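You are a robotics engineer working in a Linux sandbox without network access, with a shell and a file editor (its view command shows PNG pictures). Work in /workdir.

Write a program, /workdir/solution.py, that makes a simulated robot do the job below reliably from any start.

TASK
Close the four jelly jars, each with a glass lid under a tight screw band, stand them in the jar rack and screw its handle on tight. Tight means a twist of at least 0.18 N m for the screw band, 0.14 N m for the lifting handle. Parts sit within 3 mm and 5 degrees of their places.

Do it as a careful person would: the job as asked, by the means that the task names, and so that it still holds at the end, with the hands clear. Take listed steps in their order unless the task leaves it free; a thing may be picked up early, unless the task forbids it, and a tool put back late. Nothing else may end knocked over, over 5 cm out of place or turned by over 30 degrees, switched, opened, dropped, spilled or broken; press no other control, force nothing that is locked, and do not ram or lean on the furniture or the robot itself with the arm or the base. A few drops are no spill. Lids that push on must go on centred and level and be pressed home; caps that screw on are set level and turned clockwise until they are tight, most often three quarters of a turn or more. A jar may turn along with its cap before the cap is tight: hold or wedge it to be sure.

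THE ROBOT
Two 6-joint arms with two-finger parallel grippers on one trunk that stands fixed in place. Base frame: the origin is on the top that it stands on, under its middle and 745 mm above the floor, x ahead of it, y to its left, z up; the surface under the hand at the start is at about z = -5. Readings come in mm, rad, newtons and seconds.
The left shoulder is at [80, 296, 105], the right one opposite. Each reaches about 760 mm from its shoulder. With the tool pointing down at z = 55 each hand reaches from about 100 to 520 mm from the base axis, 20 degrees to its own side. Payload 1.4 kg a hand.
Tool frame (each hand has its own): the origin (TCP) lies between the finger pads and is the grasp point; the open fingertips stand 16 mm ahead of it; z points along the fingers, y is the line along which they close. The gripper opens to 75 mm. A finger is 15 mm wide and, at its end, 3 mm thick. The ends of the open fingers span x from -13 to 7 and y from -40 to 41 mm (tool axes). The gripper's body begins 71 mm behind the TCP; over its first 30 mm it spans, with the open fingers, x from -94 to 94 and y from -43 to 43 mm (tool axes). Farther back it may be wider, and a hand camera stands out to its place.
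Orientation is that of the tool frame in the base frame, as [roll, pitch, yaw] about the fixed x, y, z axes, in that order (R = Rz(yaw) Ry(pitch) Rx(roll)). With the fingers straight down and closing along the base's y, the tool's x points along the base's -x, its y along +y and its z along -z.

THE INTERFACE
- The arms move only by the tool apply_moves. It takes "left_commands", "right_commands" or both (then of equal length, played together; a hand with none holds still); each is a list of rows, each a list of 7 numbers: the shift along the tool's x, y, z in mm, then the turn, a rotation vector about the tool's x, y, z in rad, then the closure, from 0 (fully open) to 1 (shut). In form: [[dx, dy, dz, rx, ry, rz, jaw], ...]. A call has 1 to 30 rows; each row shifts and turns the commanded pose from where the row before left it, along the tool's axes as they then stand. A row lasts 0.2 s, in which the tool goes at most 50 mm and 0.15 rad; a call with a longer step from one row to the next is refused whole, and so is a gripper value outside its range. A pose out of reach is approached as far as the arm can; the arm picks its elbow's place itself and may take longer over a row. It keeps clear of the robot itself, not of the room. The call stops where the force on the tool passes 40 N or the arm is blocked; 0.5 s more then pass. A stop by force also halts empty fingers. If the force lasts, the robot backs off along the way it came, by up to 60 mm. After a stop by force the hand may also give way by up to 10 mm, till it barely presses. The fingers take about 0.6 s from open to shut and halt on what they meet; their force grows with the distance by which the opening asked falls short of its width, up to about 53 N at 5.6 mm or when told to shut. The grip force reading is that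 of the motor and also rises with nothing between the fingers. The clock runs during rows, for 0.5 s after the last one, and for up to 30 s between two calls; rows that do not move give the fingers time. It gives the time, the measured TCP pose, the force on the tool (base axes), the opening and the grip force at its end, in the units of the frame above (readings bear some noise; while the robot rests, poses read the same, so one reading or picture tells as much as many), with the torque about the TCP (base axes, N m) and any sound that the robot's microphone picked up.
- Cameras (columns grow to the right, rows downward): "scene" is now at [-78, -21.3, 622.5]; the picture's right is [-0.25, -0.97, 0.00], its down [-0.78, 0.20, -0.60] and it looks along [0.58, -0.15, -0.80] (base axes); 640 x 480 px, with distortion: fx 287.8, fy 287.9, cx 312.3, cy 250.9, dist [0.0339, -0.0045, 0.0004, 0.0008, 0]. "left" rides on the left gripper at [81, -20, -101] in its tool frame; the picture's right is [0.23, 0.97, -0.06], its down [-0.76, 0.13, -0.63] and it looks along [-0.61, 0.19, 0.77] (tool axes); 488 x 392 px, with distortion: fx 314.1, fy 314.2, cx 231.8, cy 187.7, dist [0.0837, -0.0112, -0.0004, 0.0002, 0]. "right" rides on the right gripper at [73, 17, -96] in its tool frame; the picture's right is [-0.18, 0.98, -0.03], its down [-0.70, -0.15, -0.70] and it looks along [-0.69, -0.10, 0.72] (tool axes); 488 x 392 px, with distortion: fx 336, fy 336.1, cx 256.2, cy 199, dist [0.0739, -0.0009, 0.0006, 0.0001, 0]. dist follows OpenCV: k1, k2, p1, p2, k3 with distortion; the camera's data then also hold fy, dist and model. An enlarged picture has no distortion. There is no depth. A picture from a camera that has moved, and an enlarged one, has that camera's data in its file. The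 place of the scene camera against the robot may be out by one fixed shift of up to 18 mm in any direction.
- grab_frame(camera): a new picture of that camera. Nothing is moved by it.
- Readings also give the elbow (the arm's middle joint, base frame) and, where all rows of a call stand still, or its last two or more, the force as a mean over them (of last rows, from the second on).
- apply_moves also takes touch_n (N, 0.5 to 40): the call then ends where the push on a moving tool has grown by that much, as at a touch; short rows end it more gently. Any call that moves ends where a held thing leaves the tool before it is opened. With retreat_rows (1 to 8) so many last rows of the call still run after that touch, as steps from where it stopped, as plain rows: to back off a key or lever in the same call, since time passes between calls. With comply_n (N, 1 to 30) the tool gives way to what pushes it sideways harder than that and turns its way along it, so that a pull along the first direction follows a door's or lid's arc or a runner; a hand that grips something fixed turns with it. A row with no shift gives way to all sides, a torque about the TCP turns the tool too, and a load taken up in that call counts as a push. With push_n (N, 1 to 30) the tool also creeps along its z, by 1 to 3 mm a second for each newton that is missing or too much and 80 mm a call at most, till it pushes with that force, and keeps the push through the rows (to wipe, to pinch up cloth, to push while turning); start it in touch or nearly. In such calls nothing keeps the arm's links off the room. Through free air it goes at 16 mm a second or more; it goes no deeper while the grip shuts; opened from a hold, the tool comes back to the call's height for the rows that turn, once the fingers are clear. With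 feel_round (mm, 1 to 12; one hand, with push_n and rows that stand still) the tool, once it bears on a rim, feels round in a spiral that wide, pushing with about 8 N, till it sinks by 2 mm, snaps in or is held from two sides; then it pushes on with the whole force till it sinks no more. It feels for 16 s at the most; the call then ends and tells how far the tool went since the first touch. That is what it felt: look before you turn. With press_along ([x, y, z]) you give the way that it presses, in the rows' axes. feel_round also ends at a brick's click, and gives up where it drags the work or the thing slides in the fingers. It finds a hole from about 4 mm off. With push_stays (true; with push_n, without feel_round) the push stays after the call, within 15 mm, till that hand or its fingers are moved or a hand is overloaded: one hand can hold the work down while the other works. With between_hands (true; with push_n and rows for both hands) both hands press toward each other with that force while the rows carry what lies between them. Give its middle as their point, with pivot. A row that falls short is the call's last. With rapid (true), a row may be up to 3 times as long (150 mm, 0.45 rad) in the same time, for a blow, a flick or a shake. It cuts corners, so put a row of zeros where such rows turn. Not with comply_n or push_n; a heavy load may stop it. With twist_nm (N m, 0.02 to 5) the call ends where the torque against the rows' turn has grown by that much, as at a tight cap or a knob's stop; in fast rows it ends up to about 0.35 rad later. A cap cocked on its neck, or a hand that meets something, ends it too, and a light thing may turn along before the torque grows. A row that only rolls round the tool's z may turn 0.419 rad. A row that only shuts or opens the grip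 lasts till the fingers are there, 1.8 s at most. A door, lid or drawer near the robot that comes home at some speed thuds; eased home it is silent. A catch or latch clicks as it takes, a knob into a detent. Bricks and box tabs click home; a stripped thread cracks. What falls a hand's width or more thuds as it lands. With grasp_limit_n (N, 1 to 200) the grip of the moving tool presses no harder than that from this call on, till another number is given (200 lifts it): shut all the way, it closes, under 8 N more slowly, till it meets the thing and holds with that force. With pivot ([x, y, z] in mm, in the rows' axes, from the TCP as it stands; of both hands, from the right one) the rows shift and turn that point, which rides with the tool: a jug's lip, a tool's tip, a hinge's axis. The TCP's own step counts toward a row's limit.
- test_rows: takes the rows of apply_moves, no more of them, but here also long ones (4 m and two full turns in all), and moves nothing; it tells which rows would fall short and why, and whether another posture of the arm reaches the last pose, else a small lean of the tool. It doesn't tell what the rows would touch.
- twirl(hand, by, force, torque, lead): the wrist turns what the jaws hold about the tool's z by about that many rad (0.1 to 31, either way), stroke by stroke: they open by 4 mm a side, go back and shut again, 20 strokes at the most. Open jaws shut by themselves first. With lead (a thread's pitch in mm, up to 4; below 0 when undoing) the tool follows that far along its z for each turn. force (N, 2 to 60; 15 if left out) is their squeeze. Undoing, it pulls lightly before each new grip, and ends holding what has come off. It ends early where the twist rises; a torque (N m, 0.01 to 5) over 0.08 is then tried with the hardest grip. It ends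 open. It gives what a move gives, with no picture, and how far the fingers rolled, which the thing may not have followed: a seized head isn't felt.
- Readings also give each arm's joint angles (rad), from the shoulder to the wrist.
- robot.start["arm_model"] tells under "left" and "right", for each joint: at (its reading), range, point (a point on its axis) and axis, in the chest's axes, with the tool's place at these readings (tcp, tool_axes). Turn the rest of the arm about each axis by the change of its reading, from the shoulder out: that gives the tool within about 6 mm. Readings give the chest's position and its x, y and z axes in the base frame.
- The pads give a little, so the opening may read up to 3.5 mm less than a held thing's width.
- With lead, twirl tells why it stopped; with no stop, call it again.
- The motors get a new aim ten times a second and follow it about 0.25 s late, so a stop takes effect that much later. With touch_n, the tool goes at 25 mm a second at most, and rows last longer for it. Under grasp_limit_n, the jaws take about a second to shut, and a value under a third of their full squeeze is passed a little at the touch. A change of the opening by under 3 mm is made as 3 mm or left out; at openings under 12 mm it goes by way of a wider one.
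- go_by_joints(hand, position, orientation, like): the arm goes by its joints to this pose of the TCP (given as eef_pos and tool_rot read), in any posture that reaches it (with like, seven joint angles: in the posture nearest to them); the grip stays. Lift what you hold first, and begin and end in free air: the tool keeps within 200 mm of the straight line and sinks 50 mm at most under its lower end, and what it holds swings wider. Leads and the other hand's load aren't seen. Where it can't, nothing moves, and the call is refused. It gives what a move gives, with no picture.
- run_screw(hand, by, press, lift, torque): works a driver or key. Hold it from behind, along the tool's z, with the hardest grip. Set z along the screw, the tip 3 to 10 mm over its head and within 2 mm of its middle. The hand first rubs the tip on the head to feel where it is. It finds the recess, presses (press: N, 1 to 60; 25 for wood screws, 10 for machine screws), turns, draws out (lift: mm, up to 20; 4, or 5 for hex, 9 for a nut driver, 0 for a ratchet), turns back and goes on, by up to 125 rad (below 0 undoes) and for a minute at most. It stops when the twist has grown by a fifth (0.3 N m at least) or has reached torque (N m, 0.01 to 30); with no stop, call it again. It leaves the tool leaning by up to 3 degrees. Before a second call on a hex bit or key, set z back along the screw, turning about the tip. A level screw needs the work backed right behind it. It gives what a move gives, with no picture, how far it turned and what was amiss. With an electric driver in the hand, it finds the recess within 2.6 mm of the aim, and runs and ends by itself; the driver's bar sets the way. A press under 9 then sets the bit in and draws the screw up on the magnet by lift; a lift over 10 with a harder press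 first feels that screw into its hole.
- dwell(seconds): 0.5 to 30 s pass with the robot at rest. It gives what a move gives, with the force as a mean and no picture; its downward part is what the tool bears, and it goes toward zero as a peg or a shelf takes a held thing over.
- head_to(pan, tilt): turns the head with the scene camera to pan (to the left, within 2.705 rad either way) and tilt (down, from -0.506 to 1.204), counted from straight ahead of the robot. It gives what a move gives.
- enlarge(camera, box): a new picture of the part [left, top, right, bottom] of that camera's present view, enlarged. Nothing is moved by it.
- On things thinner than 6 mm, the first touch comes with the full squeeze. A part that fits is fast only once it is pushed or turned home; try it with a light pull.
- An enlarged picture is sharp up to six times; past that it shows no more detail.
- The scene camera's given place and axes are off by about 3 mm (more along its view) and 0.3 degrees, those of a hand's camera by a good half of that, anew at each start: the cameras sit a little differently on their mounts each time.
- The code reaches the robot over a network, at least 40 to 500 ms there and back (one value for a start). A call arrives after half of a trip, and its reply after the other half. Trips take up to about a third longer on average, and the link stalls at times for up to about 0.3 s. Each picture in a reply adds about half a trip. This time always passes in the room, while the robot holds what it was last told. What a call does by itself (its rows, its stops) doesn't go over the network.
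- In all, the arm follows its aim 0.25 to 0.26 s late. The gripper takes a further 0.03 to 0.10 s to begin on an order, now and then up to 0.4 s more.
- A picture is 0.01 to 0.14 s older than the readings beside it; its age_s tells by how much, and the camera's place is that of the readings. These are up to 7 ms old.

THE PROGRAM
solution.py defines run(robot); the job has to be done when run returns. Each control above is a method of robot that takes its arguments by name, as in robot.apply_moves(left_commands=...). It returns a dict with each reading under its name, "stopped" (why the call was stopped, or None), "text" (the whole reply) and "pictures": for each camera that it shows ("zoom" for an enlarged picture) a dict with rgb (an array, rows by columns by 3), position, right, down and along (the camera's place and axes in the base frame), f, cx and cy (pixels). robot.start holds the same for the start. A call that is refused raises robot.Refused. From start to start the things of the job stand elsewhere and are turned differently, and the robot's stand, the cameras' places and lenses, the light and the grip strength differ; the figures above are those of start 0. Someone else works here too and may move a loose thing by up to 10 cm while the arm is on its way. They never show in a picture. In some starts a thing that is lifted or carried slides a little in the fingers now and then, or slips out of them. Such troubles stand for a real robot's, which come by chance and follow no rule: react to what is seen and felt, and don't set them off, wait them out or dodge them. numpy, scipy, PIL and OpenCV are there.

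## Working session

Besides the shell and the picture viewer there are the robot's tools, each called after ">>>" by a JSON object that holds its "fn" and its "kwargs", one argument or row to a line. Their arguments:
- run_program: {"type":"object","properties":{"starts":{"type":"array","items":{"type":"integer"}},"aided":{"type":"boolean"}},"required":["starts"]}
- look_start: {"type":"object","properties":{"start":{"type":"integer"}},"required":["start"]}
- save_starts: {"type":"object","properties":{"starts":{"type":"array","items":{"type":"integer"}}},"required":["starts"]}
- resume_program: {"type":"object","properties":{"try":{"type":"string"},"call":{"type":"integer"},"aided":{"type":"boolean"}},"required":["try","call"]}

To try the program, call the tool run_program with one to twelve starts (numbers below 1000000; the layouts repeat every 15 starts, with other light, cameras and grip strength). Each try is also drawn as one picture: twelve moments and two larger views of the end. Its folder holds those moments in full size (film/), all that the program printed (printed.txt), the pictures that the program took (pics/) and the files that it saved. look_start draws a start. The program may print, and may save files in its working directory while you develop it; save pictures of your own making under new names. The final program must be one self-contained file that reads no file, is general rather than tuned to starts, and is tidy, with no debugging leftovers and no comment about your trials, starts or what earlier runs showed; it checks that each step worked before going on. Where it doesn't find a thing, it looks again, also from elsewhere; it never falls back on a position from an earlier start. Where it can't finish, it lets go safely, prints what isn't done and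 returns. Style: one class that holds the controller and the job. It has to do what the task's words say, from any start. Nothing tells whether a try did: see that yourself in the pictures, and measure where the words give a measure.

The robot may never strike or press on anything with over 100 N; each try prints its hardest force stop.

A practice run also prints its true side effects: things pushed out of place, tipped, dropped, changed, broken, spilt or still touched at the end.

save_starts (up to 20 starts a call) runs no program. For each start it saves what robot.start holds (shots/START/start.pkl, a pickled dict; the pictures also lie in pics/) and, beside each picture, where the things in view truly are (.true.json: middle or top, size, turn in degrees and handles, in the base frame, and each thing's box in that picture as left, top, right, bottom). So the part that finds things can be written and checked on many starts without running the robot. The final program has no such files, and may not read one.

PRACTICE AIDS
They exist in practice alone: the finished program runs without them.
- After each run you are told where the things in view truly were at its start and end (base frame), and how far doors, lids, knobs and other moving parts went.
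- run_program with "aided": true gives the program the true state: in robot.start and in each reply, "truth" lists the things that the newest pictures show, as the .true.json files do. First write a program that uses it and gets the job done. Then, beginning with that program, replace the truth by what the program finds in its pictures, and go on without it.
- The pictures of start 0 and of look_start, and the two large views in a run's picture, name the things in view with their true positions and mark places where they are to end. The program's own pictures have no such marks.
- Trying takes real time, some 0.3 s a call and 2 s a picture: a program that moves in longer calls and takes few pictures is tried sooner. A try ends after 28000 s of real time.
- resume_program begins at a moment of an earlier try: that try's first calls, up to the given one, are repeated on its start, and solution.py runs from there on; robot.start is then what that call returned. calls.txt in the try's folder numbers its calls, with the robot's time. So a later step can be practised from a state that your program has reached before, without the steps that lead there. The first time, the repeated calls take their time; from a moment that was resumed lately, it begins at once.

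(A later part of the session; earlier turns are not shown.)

```bash
cd /workdir && cat dev/00_head.py dev/10_arm.py
```

```text
"""Close four jelly jars, stand them in the jar rack and screw the rack's handle on.

Lengths are in mm and angles in rad.  Poses are 4 x 4 matrices, often stacked.  The world
frame has the axes of the robot's base and z = 0 on the table.
"""
import itertools
from types import SimpleNamespace

import cv2
import numpy as np
from numpy.linalg import inv, norm
from scipy.optimize import least_squares
from scipy.spatial import cKDTree
from scipy.spatial.transform import Rotation

X, Y, Z = 0, 1, 2
DEG = np.pi / 180

# The robot.
SIDES = {"left": -1, "right": 1}
JOINT_MIN = np.array([-2.583, -1.536, 0.6, -1.536, 0.25, -2.059])
JOINT_MAX = np.array([3.019, 2.059, 2.9, 1.536, 2.9, 2.059])
PARKED = np.array([0.0, -0.55, 1.52, 0.55, np.pi / 2, 0.0])  # folded up, out of the head's view
LEVERS = np.array([400, 400, 350, 250, 200, 100])  # about how far the hand moves for a radian of each joint
DOWN = np.diag([-1.0, 1.0, -1.0, 1.0])
FULL_OPENING = 75.0
FINGER_SECTIONS = [((-2, 8), (-0.5, 4), 17), ((-70, 11), (-0.5, 27), -60)]  # x span, y span and z at tip and root
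HEAD_PANS = (0.0, -0.65, 0.65)

# The rack and the preserving pan.
PLATE_RADIUS, PLATE_TOP, HOLE_PITCH = 110.0, 4.0, 13.2
RING_OFFSET, RING_HEIGHT, POST_TOP = 49.5, 23.5, 131.0
PAN_RADIUS, PAN_HEIGHT = 150.0, 106.0

# The loose things: how many there are of each kind, its radius and height, and the stages that it goes through.
COUNTS = {"jar": 4, "handle": 1, "band": 4, "lid": 4}
SIZES = {"jar": (28.0, 82.0), "lid": (21.5, 15.0), "band": (26.0, 21.0), "handle": (31.0, 42.0)}
OPEN, LIDDED, THREADED, TIGHT, RACKED = range(5)
COVERS = ("lid", "band")
JAR_HEIGHTS = (82.0, 91.0, 98.0, 94.0, 94.0)  # at each stage
JAR_SHOULDER, BAR_HEIGHT = 68.0, 33.4

# Handling.  A grip is a height on the thing and how far ahead of the TCP that lies.  A seat is the height of
# the thing's foot in its place, that of the rim which it has to pass, and how much too high it may sit.
GRIPS = {"jar": (48, 0), "lid": (10, 13.3), "band": (11, 8), "handle": (BAR_HEIGHT, 9)}
WIDTHS = {"jar": (54.5, 50.4), "lid": (41.2,), "band": (50.4,), "handle": (59, 16)}
SEATS = {"jar": (PLATE_TOP, RING_HEIGHT, 9.0), "lid": (76.0, 6.0, 1.7), "band": (79.0, 12.0, 5.0),
         "handle": (123.7, 6.0, 3.0)}
CARRY_TILTS = np.arange(-10, 66, 5) * DEG
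RAISING_TILTS = np.array([-129, -114, -99, -84, -69, -63, -59, -55, -51, -45, 15,
                          45, 55, 60, 64, 68, 84, 99, 114, 129, 144]) * DEG
LIFT = 18.0
SQUEEZE = 40  # N

# Screwing.
ROLL = 1.9  # the wrist's range either way
BAND_PITCH, HANDLE_PITCH = 4.0, 1.25
BAND_TWIST, HANDLE_TWIST = 0.25, 0.21  # N m, a margin over what counts as tight
HOLD_HEIGHT = 22.0  # of the other hand on a jar

# Seeing.  The table is mapped in square cells; whatever else stands on it gets a fence of posts.
CELL = 10.0
CELLS = np.moveaxis(np.mgrid[-100:1000:CELL, -1100:1100:CELL, 0:1][..., 0], 0, -1)
FENCE_HEIGHT, FENCE_MARGIN = 270.0, 30.0
STATIONS = 72  # points on a rim or an outline
GOOD_FIT, FAIR_FIT = 0.55, 0.45  # shares of a model's edges that are found in a picture
LABEL_SHARE = 0.12  # of a lying jar's edges, which its label hides

# When to give up: steps in all, and failed ones in a row.
MOST_STEPS, MOST_SETBACKS = 110, 6


def shift(x=0.0, y=0.0, z=0.0):
    """Translations; the arguments broadcast."""
    x, y, z = np.broadcast_arrays(x, y, z)
    pose = np.tile(np.eye(4), x.shape + (1, 1))
    pose[..., X, 3], pose[..., Y, 3], pose[..., Z, 3] = x, y, z
    return pose


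def shift_to(points):
    return shift(*np.moveaxis(np.asarray(points, float), -1, 0))


def turn(axis, angle):
    """Rotations about a coordinate axis."""
    pose = np.tile(np.eye(4), np.shape(angle) + (1, 1))
    a, b = (axis + 1) % 3, (axis + 2) % 3
    pose[..., a, a] = pose[..., b, b] = np.cos(angle)
    pose[..., b, a], pose[..., a, b] = np.sin(angle), -np.sin(angle)
    return pose


def pose_of(rotation, position):
    pose = shift_to(position)
    pose[..., :3, :3] = rotation.as_matrix()
    return pose


def small_move(change):
    """The pose for a shift and a rotation vector."""
    return pose_of(Rotation.from_rotvec(change[..., 3:]), change[..., :3])


def rotation_vector(pose):
    return Rotation.from_matrix(pose[..., :3, :3]).as_rotvec()


def origin(pose):
    return pose[..., :3, 3]


def moved(pose, points):
    """Points (n x 3) given in each of the poses, in the poses' parent frame."""
    return np.asarray(points, float) @ np.swapaxes(pose[..., :3, :3], -1, -2) + origin(pose)[..., None, :]


def round_angles(count):
    return np.arange(count) * 2 * np.pi / count


def circle(radius, height=0.0, count=48):
    angles = round_angles(count)
    return np.stack([radius * np.cos(angles), radius * np.sin(angles), np.full(count, height)], -1)


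def apart(first, second):
    """Distances between points as seen from above."""
    return norm(np.asarray(first)[..., :2] - np.asarray(second)[..., :2], axis=-1)


def levelled(pose, height):
    """The upright pose at that height with the place and heading of a pose."""
    return shift(*origin(pose)[:2], height) @ turn(Z, np.arctan2(-pose[X, Y], pose[Y, Y]))


def rims(*sizes):
    """Points on circles round the z axis, each given by radius and height."""
    return np.vstack([circle(radius, height, STATIONS) for radius, height in sizes])


HEADINGS = turn(Z, round_angles(24))
SEAT_OFFSETS = np.vstack([circle(radius, count=count) for radius, count in ((0, 2), (1.8, 6), (0, 1), (3.6, 10))])
BALL = np.concatenate([np.roll(circle(1.0, count=12), k, axis=1) for k in range(3)])

# The ways each kind of thing may rest on the table, the usual one first.
RESTS = {"jar": [shift(), shift(z=28) @ turn(Y, -90 * DEG) @ shift(z=-41)],
         "lid": [shift(), shift(z=15) @ turn(Y, np.pi)],
         "band": [shift(), shift(z=25.5) @ turn(Y, -90 * DEG) @ shift(z=-10.5), shift(z=21) @ turn(Y, np.pi)],
         "handle": [shift(z=8.7) @ turn(Y, -99 * DEG) @ shift(z=-BAR_HEIGHT), shift()]}

# The colour by which each kind is first picked out, and the least share of it.
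HUES = {"jar": ("red", 0.15), "lid": ("pale", 0.6), "band": ("gold", 0.15), "handle": ("red", 0.7)}

# For measuring: convex bodies and single rims whose outlines show as edges, each with the mix of log colours
# that falls across its outline (None: any change of colour).
REDNESS, GOLDNESS = (1.0, -1.0, 0.0), (0.8, 0.0, -0.8)
EDGES = {
    "jar": [(rims((23.9, 0.3), (27.65, 3.9), (27.65, 58), (20.25, 81)), None), (rims((17.5, 67.7)), REDNESS),
            (rims((18.2, 82.1)), None)],
    "lying jar": [(rims((22.9, 0.3), (27.65, 3.9), (27.65, 58), (21.25, 68)), None),
                  (rims((22, 5), (24.5, 7), (24.5, 57), (17.5, 67.7)), REDNESS),
                  (rims((20.2, 69), (20.2, 81.5)), None)],
    "lid": [(rims((21.15, 6.1), (21.15, 13), (19.7, 15)), None), (rims((21.15, 8.6), (21.15, 13), (19.7, 15)), None)],
    "band": [(rims((25.5, 0), (25.25, 18.7), (23.9, 21)), GOLDNESS), (rims((16.1, 21.2)), None),
             (rims((21.7, 0)), None)],
    "handle": [(moved(shift(z=BAR_HEIGHT) @ turn(X, np.pi / 2),
                      rims((7, -29.4), (8.5, -26.5), (8.5, 26.5), (7, 29.4))), REDNESS),
               (rims((11.8, 1.2), (11.8, 14.3), (4.7, 24)), None)],
}


class JarJob:
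    """Controls both arms and the cameras, and does the job.  A step that fails raises RuntimeError."""

    def __init__(self, robot):
        self.robot = robot
        self.reading = robot.start
        self.random = np.random.default_rng(0)
        self.lenses = {name: self.lens(picture) for name, picture in robot.start["pictures"].items()}
        self.arms = [self.new_arm(name) for name in SIDES]
        self.scene_lift = 0.0
        self.table_colours = {}
        self.on_table = self.searchable = np.zeros(CELLS.shape[:2], bool)
        self.things = [self.new_thing(kind) for kind, count in COUNTS.items() for _ in range(count)]
        self.rack = None
        self.focus = self.things[0]
        self.clutter = np.zeros((0, 4))

    def new_arm(self, name):
        command = self.read_pose(name)
        foot, mount = shift(60.0, -300.0 * SIDES[name], 105.0), inv(command) @ self.lenses[name].given
        return SimpleNamespace(
            name=name, side=SIDES[name], command=command, opening=FULL_OPENING, width=FULL_OPENING,
            offsets=np.zeros(6), given_foot=foot, foot=foot, given_mount=mount, mount=mount, calibrated=False,
            load=None, load_pose=None, refused=[], hemmed_in=0)

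    @staticmethod
    def new_thing(kind, last_seen=None):
        radius, height = SIZES[kind]
        return SimpleNamespace(kind=kind, radius=radius, height=height, pose=last_seen, lost=True, stage=OPEN,
                               searches=0, failures=0, moves=0)

    @staticmethod
    def set_stage(thing, stage):
        thing.stage = stage
        if thing.kind == "jar":
            thing.height = JAR_HEIGHTS[stage]

    def other(self, arm):
        return self.arms[arm is self.arms[0]]

    def nearest_arm(self, pose):
        return min(self.arms, key=lambda arm: apart(origin(pose), self.base(arm)))

    # ---------------------------------------------------------------- kinematics

    @staticmethod
    def base(arm):
        return origin(arm.foot)

    def links(self, arm, joints):
        """World poses of upper arm, forearm, wrist and tool at these joint angles."""
        q, side = np.moveaxis(joints, -1, 0), arm.side
        upper = arm.foot @ turn(Z, side * q[0]) @ shift(20) @ turn(Y, q[1])
        fore = upper @ shift(z=264) @ turn(Y, q[2])
        wrist = fore @ shift(-60, 0, 245) @ turn(Y, q[3]) @ shift(z=73.7)
        tool = wrist @ turn(X, side * (q[4] - np.pi / 2)) @ turn(Z, side * q[5]) @ shift(44, 0, 166.6)
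        return upper, fore, wrist, tool

    def angles(self, arm, poses):
        """Joint angles for world poses of the tool, without regard to their limits."""
        poses = inv(arm.foot) @ poses
        wrist = origin(poses @ shift(-44, 0, -166.6))
        heading = np.arctan2(wrist[..., Y], wrist[..., X])
        local = turn(Z, -heading) @ poses
        pitch = (np.arctan2(local[..., X, Z], local[..., Z, Z]) + 1) % (2 * np.pi) - 1
        lean = np.arcsin(np.clip(-local[..., Y, Z], -1, 1))
        roll = np.arctan2(local[..., Y, X], local[..., Y, Y])
        out = np.hypot(wrist[..., X], wrist[..., Y]) - 20 - 73.7 * np.sin(pitch)
        up = wrist[..., Z] - 73.7 * np.cos(pitch)
        upper, fore, crank = 264.0, np.hypot(60, 245), np.arctan2(60, 245)
        bend = np.arccos(np.clip((out ** 2 + up ** 2 - upper ** 2 - fore ** 2) / (2 * upper * fore), -1, 1))
        shoulder = np.arctan2(out, up) - np.arctan2(fore * np.sin(bend), upper + fore * np.cos(bend))
        return np.stack([arm.side * heading, shoulder, bend + crank, pitch - shoulder - bend - crank,
                         np.pi / 2 + arm.side * lean, arm.side * roll], -1)

    def solve(self, arm, poses):
        """True joint angles for world poses of the tool; NaN where they are out of reach."""
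        joints = self.angles(arm, poses)
        return np.where(self.joint_room(arm, joints)[..., None] > 0.015, joints, np.nan)

    @staticmethod
    def joint_room(arm, joints):
        motors = joints - arm.offsets
        return np.minimum(motors - JOINT_MIN, JOINT_MAX - motors).min(-1)

    def read_pose(self, name):
        rotation = Rotation.from_euler("xyz", self.reading[name + "_tool_rot"])
        return pose_of(rotation, self.reading[name + "_eef_pos"])

    def joints(self, arm, read_pose=None):
        """True joint angles, now or where the motors read that pose."""
        read_pose = self.read_pose(arm.name) if read_pose is None else read_pose
        return self.angles(arm, arm.foot @ inv(arm.given_foot) @ read_pose) + arm.offsets

    def tool(self, arm, read_pose=None):
        """True world pose of the tool, now or where the motors read that pose."""
        return self.links(arm, self.joints(arm, read_pose))[-1]

    # ---------------------------------------------------------------- moving

    def steps(self, arm, joints):
        """Steps of the commanded pose through rows of true joint angles, and the pose in which they end."""
        commands = arm.given_foot @ inv(arm.foot) @ self.links(arm, joints - arm.offsets)[-1]
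        steps = inv(np.concatenate([[arm.command], commands[:-1]])) @ commands
        return np.hstack([origin(steps), rotation_vector(steps)]), commands[-1]

    @staticmethod
    def rows(arm, steps):
        return {arm.name + "_commands": [[*map(float, step), float(1 - arm.opening / FULL_OPENING)] for step in steps]}

    def send(self, arm, steps, **options):
        """One call of apply_moves; returns whether a rising twist ended it."""
        self.reading = self.robot.apply_moves(**self.rows(arm, steps), **options)
        arm.width = self.reading[arm.name + "_grip_width"]
        short = "out of reach" in self.reading["text"] and np.any(steps)
        stopped = self.reading["stopped"] or short and "out of reach"
        if "would meet" in self.reading["text"]:
            arm.refused.append(self.joints(arm))
            raise RuntimeError(f"the {arm.name} arm came too near the robot")
        if stopped:
            self.accept_pose(arm)
            if "torque grew" not in stopped:
                raise RuntimeError(f"the {arm.name} arm was held up: {stopped}")
        return bool(stopped)

    def play(self, arm, joints, **options):
        """Drive through rows of true joint angles; returns whether a rising twist ended it."""
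        for first in range(0, len(joints), 30):
            steps, arm.command = self.steps(arm, joints[first:first + 30])
            if self.send(arm, steps, **options):
                return True
        return False

    def robot_allows(self, arm, joints):
        """Whether the robot's own guard against meeting itself passes the first rows of true joint angles."""
        return "would meet" not in self.robot.test_rows(**self.rows(arm, self.steps(arm, joints[:30])[0]))["text"]

    def accept_pose(self, arm):
        """Count further moves from where the tool has got to."""
        arm.command = self.read_pose(arm.name)

    def timed(self, arm, path, speed):
        """Rows along a finely sampled path of joint angles, eased at both ends; speed 1 is the limit."""
        poses = self.links(arm, path)[-1]
        steps = inv(poses[:-1]) @ poses[1:]
        effort = np.maximum(norm(origin(steps), axis=1) / 50, norm(rotation_vector(steps), axis=1) / 0.15)
        clock = np.concatenate([[0], np.cumsum(effort / speed + 1e-6)])
        ticks = np.linspace(0, clock[-1], int(clock[-1]) + 2)
        ticks = np.sort([*ticks[1:], 0.3 * ticks[1], ticks[-1] - 0.3 * ticks[1]])
        return np.stack([np.interp(ticks, clock, column) for column in path.T], -1)

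    def through(self, arm, corners):
        """Rows from each of these joint angles to the next."""
        legs = [np.linspace(first, last, 41) for first, last in zip(corners, corners[1:])]
        return np.concatenate([self.timed(arm, leg, 0.7 if arm.load else 0.88) for leg in legs])

    def straight(self, arm, goal, speed=0.4):
        """Move the tool along a straight line."""
        poses = self.links(arm, np.linspace(self.joints(arm, arm.command), self.angles(arm, goal), 21))[-1]
        poses[:, :3, 3] = np.linspace(origin(poses[0]), origin(goal), 21)
        path = self.angles(arm, poses)
        if self.joint_room(arm, path).min() < -0.04 or np.abs(np.diff(path, axis=0)).max() > 0.4:
            raise RuntimeError(f"a straight move is out of the {arm.name} arm's reach")
        self.play(arm, self.timed(arm, path, speed))

    def settle(self, arm, goal, within=0.6):
        """Move to a pose and take out what the soft joints fall short.  A hand that is held up backs off."""
        start = self.tool(arm)
        try:
            self.straight(arm, goal)
            for _ in range(6):
                tool = self.tool(arm)
                miss = norm((origin(tool) - origin(goal)) * (1, 1, 0.7))
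                bearing = norm(self.reading[arm.name + "_contact_force"]) > 14
                if bearing and miss > 5:
                    arm.refused.append(self.joints(arm))
                    raise RuntimeError(f"something is in the {arm.name} hand's way")
                if bearing or miss < within and norm(rotation_vector(inv(goal) @ tool)) < 1.5 * within * DEG:
                    break
                self.accept_pose(arm)
                self.straight(arm, goal)
        except RuntimeError:
            self.straight(arm, start)
            raise

    def set_fingers(self, arm, opening, force=200):
        arm.opening = min(opening, FULL_OPENING)
        self.send(arm, np.zeros((2, 6)), grasp_limit_n=force)

    def park(self, arm):
        if np.abs(self.joints(arm) - PARKED).max() > 0.2:
            self.travel(arm, PARKED)
```

```bash
cd /workdir && cat dev/60_job.py
```

```text
    # ---------------------------------------------------------------- screwing

    def roll(self, arm, poses):
        """The last motor's angle, counted clockwise, at poses of the tool."""
        return arm.side * (self.angles(arm, poses)[..., 5] - arm.offsets[5])

    def rolled(self, arm, axes, grip, roll):
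        """Poses of the tool for a grip in frames that are turned about their z axes till the roll is as given."""
        for _ in range(4):
            axes = axes @ turn(Z, self.roll(arm, axes @ grip) - roll)
        return axes @ grip

    def stroke(self, arm, axis, angle, pitch, step, **options):
        """Swing the tool clockwise about the z axis of a frame, down a thread of that pitch, by a step a row and
        no farther than the arm can.  Returns whether a rising twist ended it."""
        start = inv(axis) @ self.tool(arm, arm.command)
        angles = np.linspace(0, angle, int(abs(angle) / step) + 2)[1:]
        joints = self.angles(arm, axis @ shift(z=-pitch * angles / (2 * np.pi)) @ turn(Z, -angles) @ start)
        return self.play(arm, joints[np.minimum.accumulate(self.joint_room(arm, joints)) > 0], **options)

    def tighten(self, arm, axis, angle, pitch, twist):
        """A stroke that ends at a twist, with a slow second try.  Returns whether both met that twist at once;
        a stop later in the stroke may be a hand that meets something, so a fresh grip has to confirm it."""
        start = self.tool(arm)
        return (self.stroke(arm, axis, angle, pitch, 0.065, twist_nm=twist)
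                and self.stroke(arm, axis, 12 * DEG, 0.0, 0.02, twist_nm=twist)
                and norm(rotation_vector(inv(start) @ self.tool(arm))) < 12 * DEG)

    def roll_to(self, arm, roll):
        """Axis and angle of the stroke about the load's axis that ends at that roll."""
        tool = self.tool(arm, arm.command)
        axis, rough = tool @ arm.load_pose, roll - self.roll(arm, tool)
        end = self.rolled(arm, axis, inv(arm.load_pose), roll) @ arm.load_pose
        return axis, rough - rotation_vector(turn(Z, rough) @ inv(axis) @ end)[Z]

    def plan_meeting(self, arm):
        """A pose of the held jar at which the hand can turn its band, and the other hand's pose on its body."""
        holder, jar, grip, count = self.other(arm), arm.load, inv(arm.load_pose), 30000
        places = self.random.uniform((120, -260, 25), (500, 260, 170), (count, 3))
        swing, tilt, side, slant = self.random.uniform((-0.9, 0.2, -0.9, 1.6), (0.9, 0.8, 0.9, 1.85), (count, 4)).T
        heading = np.arctan2(*(places - self.base(arm)).T[1::-1]) + swing
        poses = shift_to(places) @ turn(Z, heading) @ turn(Y, -tilt)
        turns = self.rolled(arm, poses[:, None], grip, np.linspace(-ROLL, ROLL, 5))
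        holds = poses @ shift(z=HOLD_HEIGHT) @ turn(Z, np.pi + side) @ turn(Y, -slant) @ DOWN
        holds = holds[:, None] @ shift(z=[0, -65])
        costs = (places[:, Z] + np.maximum(200 - places[:, X], 0)) / 30 + 4 * tilt
        costs += apart(places, origin(jar.pose)) / 100
        costs[np.isnan(np.hstack([self.solve(arm, turns), self.solve(holder, holds)])).any((1, 2))] = np.inf
        order = np.argsort(costs)[:np.isfinite(costs).sum()]
        for batch in np.split(order, range(200, len(order), 200)):
            totals = self.strain(holder, holds[batch], costs[batch], grazing=False)
            totals = self.strain(arm, turns[batch], totals, grazing=False)
            for index in batch[np.argsort(totals)[:(totals < costs[batch] + 8).sum()]]:
                gaps = self.clearance(arm, self.angles(arm, turns[index]), load=(None, None),
                                      others_joints=self.angles(holder, holds[index, 0]))
                if gaps.min() > 25:
                    return poses[index], holds[index, 0]
        raise RuntimeError("there is no room for both hands on a jar")

    # ---------------------------------------------------------------- the job

    def screw_costs(self, arm, jar, poses):
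        """How awkward it is for a hand to turn a band on a jar that stands at each of these poses."""
        axes = shift_to(origin(poses) * (1, 1, 0))[:, None] @ shift(z=[100] * 5 + [130])
        return self.strain(arm, self.rolled(arm, axes, DOWN, ROLL * np.array([-1, -0.5, 0, 0.5, 1, -1])), ignore=[jar])

    def close_jar(self, jar):
        """The next step in closing a jar, with the arm to which the least has to be brought."""
        astray = {arm.name: self.screw_costs(arm, jar, jar.pose[None])[0] > 6 for arm in self.arms}

        def errands(arm):
            far = [min(apart(origin(part.pose), self.base(arm)) for part in self.known(kind)) > 460
                   for kind in COVERS[jar.stage:]]
            return sum(far) + 1.1 * astray[arm.name] + apart(origin(jar.pose), self.base(arm)) / 9000

        arm = min(self.arms, key=errands)
        if astray[arm.name]:
            spots, costs = self.free_spots(jar, arm)
            self.relocate([jar], CARRY_TILTS, spots, costs + 3 * np.minimum(self.screw_costs(arm, jar, spots), 12))
        elif jar.stage == OPEN:
            self.put_lid(arm, jar)
        elif jar.stage == LIDDED:
            self.put_band(arm, jar)
        else:
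            self.take_hold(arm, jar, inv(jar.pose) @ self.rolled(arm, jar.pose, self.grips(jar), 0.0))
            self.tighten_band(arm, jar)

    def put_lid(self, receiver, jar):
        """Put a lid on a jar, or else bring one nearer."""
        height, rim, _ = SEATS["lid"]
        goals = shift(*origin(jar.pose)[:2], height) @ HEADINGS
        plan = self.plan_carry(self.known("lid"), np.arange(-10, 26, 5) * DEG, goals, rim=rim, onto=jar)
        if not plan:
            self.bring(self.known("lid"), receiver)
            return
        self.pick(plan)
        self.seat(plan.arm, plan.goal, jar)
        self.join(plan.thing, jar)
        self.let_go(plan.arm, plan.thing)
        self.locate(plan.arm, jar, self.tool(plan.arm))

    def put_band(self, arm, jar):
        """Put a band on a jar and screw it on, or else bring one nearer.
        A band that isn't on its thread may spring off, so the hand keeps hold of it throughout."""
        height, rim, _ = SEATS["band"]
        bands = self.known("band")
        grip = self.grips(bands[0])
        goal = self.rolled(arm, shift(*origin(jar.pose)[:2], height), grip, -ROLL) @ inv(grip)
        plan = self.plan_carry(bands, np.zeros(1), goal[None], arms=[arm], rim=rim, onto=jar)
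        if not plan:
            self.bring(bands, arm)
            return
        self.pick(plan)
        self.seat(arm, plan.goal, jar)
        self.stroke(arm, *self.roll_to(arm, ROLL), BAND_PITCH, 0.14, push_n=4)
        self.accept_pose(arm)
        self.join(plan.thing, jar)
        jar.pose = self.tool(arm) @ arm.load_pose @ shift(z=plan.thing.height - jar.height)
        self.tighten_band(arm, jar)

    def join(self, cover, jar):
        """Count a lid or band as part of a jar from now on."""
        self.things = [thing for thing in self.things if thing is not cover]
        self.set_stage(jar, jar.stage + 1)

    def tighten_band(self, arm, jar):
        """Lift a jar by the band that the hand holds, tighten that against the other hand, and set the jar down."""
        holder = self.other(arm)
        self.lift(arm, jar)
        self.see_load(arm)
        meeting, hold = self.plan_meeting(arm)
        self.travel(arm, self.rolled(arm, meeting, inv(arm.load_pose), -ROLL))
        self.check_load(arm)
        hold = shift_to(origin(self.tool(arm) @ arm.load_pose @ shift(z=HOLD_HEIGHT)) - origin(hold)) @ hold
        self.travel(holder, hold @ shift(z=-65))
        try:
            self.settle(holder, hold, 1.2)
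            self.turn_band(arm, holder, jar)
        finally:
            self.set_fingers(holder, FULL_OPENING)
            self.accept_pose(holder)
            self.straight(holder, self.tool(holder) @ shift(z=-65))
        self.park(holder)
        self.put_aside(arm, self.nearest_arm(self.rack))

    def turn_band(self, arm, holder, jar):
        """Turn a band till it is tight.  The holder lets the jar go back with the band between the strokes."""
        for _ in range(6):
            self.set_fingers(holder, 0)
            if holder.width < 10:
                band = self.new_thing("band", jar.pose)
                band.lost, jar.lost = False, True
                arm.load, arm.load_pose = band, arm.load_pose @ shift(z=jar.height - band.height)
                self.things.append(band)
                self.set_stage(jar, LIDDED)
                raise RuntimeError("a band's thread hasn't caught")
            if self.tighten(arm, *self.roll_to(arm, ROLL), BAND_PITCH, BAND_TWIST):
                self.set_stage(jar, TIGHT)
                arm.load_pose = arm.load_pose @ shift(z=JAR_HEIGHTS[THREADED] - jar.height)
                return
            self.set_fingers(holder, FULL_OPENING)
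            self.stroke(arm, *self.roll_to(arm, -ROLL), BAND_PITCH, 0.14)
        raise RuntimeError("a band doesn't get tight")

    def sight_rack(self, arm, near):
        """Go to a pose near the given one and measure from there how the rack differs from its noted pose.
        Where the hand sees too little of the plate, the head has to confirm that it hasn't moved."""
        self.travel(arm, self.vantage(arm, near, moved(self.rack, rims((40, 0), (PLATE_RADIUS, 0))[::3])))
        seen = self.see_rack(self.look(arm, origin(self.rack), PLATE_RADIUS), self.rack, close=True)
        if seen is None and self.take_stock(self.look()):
            seen = self.rack
        if seen is None or apart(origin(seen), origin(self.rack)) > 15:
            raise RuntimeError("the rack isn't where it should be")
        return seen @ inv(self.rack)

    def rack_jar(self, jars):
        """Stand one of the closed jars in the farthest empty ring, or else bring one nearer."""
        racked = [origin(jar.pose) for jar in self.known("jar") if jar.stage == RACKED]
        rings = origin(self.rack @ HEADINGS[::6] @ shift(RING_OFFSET, RING_OFFSET))
        ring = max((ring for ring in rings if all(apart(ring, place) > 30 for place in racked)),
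                   key=lambda ring: apart(ring, self.base(self.nearest_arm(self.rack))))
        plan = self.plan_carry(jars, np.arange(-10, 36, 5) * DEG, shift_to(ring) @ HEADINGS, rim=RING_HEIGHT)
        if not plan:
            self.bring(jars, self.nearest_arm(self.rack))
            return
        arm, jar = plan.arm, plan.thing
        self.pick(plan)
        self.seat(arm, plan.goal)
        jar.stage = RACKED
        self.let_go(arm, jar)

    def mount_handle(self, handle):
        """Put the standing handle on the rack's stud, or else bring it nearer."""
        height, rim, _ = SEATS["handle"]
        plan = self.plan_carry([handle], np.arange(-10, 36, 5) * DEG, levelled(self.rack, height) @ HEADINGS, rim=rim)
        if not plan:
            self.bring([handle], self.nearest_arm(self.rack))
            return
        arm = plan.arm
        self.pick(plan)
        self.seat(arm, plan.goal)
        handle.stage = THREADED
        self.let_go(arm, handle)

    def plan_stroke(self, handle):
        """Arm, grip and angle for as long a stroke on the mounted handle as comes easily."""
        grips = (HEADINGS[::6, None] @ self.grips(handle, np.arange(-50, 51, 5) * DEG)).reshape(-1, 4, 4)
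        sweeps = np.array([200, 160, 130, 110, 90, 70, 50, 30, 15]) * DEG
        strokes = (handle.pose @ turn(Z, np.linspace(0, -sweeps, 6).T))[:, None] @ grips[:, None]
        stages = np.concatenate([strokes, self.backed(handle, strokes[:, :, ::5])], 2)
        costs = 20 / sweeps[:, None] + 8 * (1 + grips[:, Z, Z])
        costs = np.array([self.strain(arm, stages, costs, ignore=[handle], width=FULL_OPENING) for arm in self.arms])
        if np.isinf(costs.min()):
            raise RuntimeError("no hand can turn the handle")
        arm, sweep, grip = np.unravel_index(np.argmin(costs), costs.shape)
        return self.arms[arm], grips[grip], sweeps[sweep]

    def screw_handle(self, handle):
        """Give the mounted handle one stroke, which ends early once it is tight."""
        arm, grip, sweep = self.plan_stroke(handle)
        self.take_hold(arm, handle, grip)
        if self.tighten(arm, handle.pose, sweep, HANDLE_PITCH, HANDLE_TWIST):
            handle.stage = TIGHT
        handle.pose = handle.pose @ turn(Z, rotation_vector(inv(handle.pose) @ self.tool(arm) @ inv(grip))[Z])
        self.let_go(arm, handle)

    def next_step(self):
        if self.rack is None:
            self.survey()
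        for arm in self.arms:
            if not arm.calibrated:
                self.calibrate(arm)
        if not self.take_stock(self.turn_head(0.0)):
            self.recover()
        if not all(thing.searches for thing in self.missing()):
            self.search()
        jars, handles = [jar for jar in self.known("jar") if jar.stage != RACKED], self.known("handle")
        unclosed = [jar for jar in jars if jar.stage < TIGHT and all(map(self.known, COVERS[jar.stage:]))]
        lying = [jar for jar in jars if jar.pose[Z, Z] < np.cos(7 * DEG)]
        lying += [thing for thing in self.known("band") + handles * (not unclosed) if not self.upright(thing)]
        upturned = [thing for thing in self.known() if thing.kind in COVERS and thing.pose[Z, Z] < -0.9]
        if upturned:
            self.focus = upturned[0]
            self.turn_over(self.focus)
        elif lying:
            self.focus = lying[0]
            self.stand_up(self.focus, self.nearest_arm(self.rack))
        elif unclosed:
            self.focus = min(unclosed, key=lambda jar: (jar.failures // 3, -jar.stage, abs(jar.pose[Y, 3])))
            self.close_jar(self.focus)
        elif self.missing():
            self.search_afresh()
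        elif jars:
            self.rack_jar(jars)
        elif handles[0].stage == OPEN:
            self.mount_handle(handles[0])
        else:
            self.screw_handle(handles[0])

    def clear_hands(self):
        """Set down whatever a hand still holds and fold the arms away."""
        for arm in sorted(self.arms, key=lambda arm: bool(arm.load)):
            if arm.load and not self.holds(arm, arm.load):
                arm.load.lost, arm.load = True, None
            if arm.load:
                self.rise(arm, RING_HEIGHT)
                self.put_aside(arm, arm)
            self.set_fingers(arm, FULL_OPENING)
            self.park(arm)

    def look_around(self):
        for pan in HEAD_PANS:
            self.take_stock(self.turn_head(pan))

    def recover(self):
        """Clear the hands and see anew where everything is."""
        if self.missing() and any(arm.load for arm in self.arms):
            self.look_around()
        self.clear_hands()
        self.follow_rack()
        self.look_around()

    def attempt(self, action):
        """Returns whether an action went through."""
        try:
            action()
        except (RuntimeError, self.robot.Refused) as trouble:
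            self.note(trouble)
            self.focus.failures += 1
            return False
        return True

    def put_down_here(self):
        """As a last resort, lower what a hand holds till it bears on whatever is under it, and let go."""
        for arm in self.arms:
            if arm.load:
                for _ in range(5):
                    self.press(arm, 40)
                self.let_go(arm, arm.load)

    def undone(self):
        """What is still to do, in words."""
        stages = [thing.stage for thing in self.things if thing.kind == "jar"]
        handle = next(thing for thing in self.things if thing.kind == "handle")
        counts = {"jar(s) not closed tight": sum(stage < TIGHT for stage in stages),
                  "jar(s) not in the rack": sum(stage < RACKED for stage in stages),
                  "handle not screwed on tight": int(handle.stage < TIGHT)}
        return ", ".join(f"{count} {words}" for words, count in counts.items() if count)

    def work(self):
        """Do the job step by step, recovering from those that fail, and leave the hands empty and clear."""
        setbacks = 0
        for _ in range(MOST_STEPS):
            if not self.undone() or setbacks > MOST_SETBACKS:
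                break
            ready = not setbacks or self.rack is None or self.attempt(self.recover)
            setbacks = 0 if ready and self.attempt(self.next_step) else setbacks + 1
        if self.rack is not None and not self.attempt(self.clear_hands):
            self.attempt(self.put_down_here)
            self.attempt(self.clear_hands)
        print(f"Not done: {self.undone()}." if self.undone() else "Four jars closed and racked, handle tight.")

    def note(self, trouble):
        print("Setback:", trouble)
```

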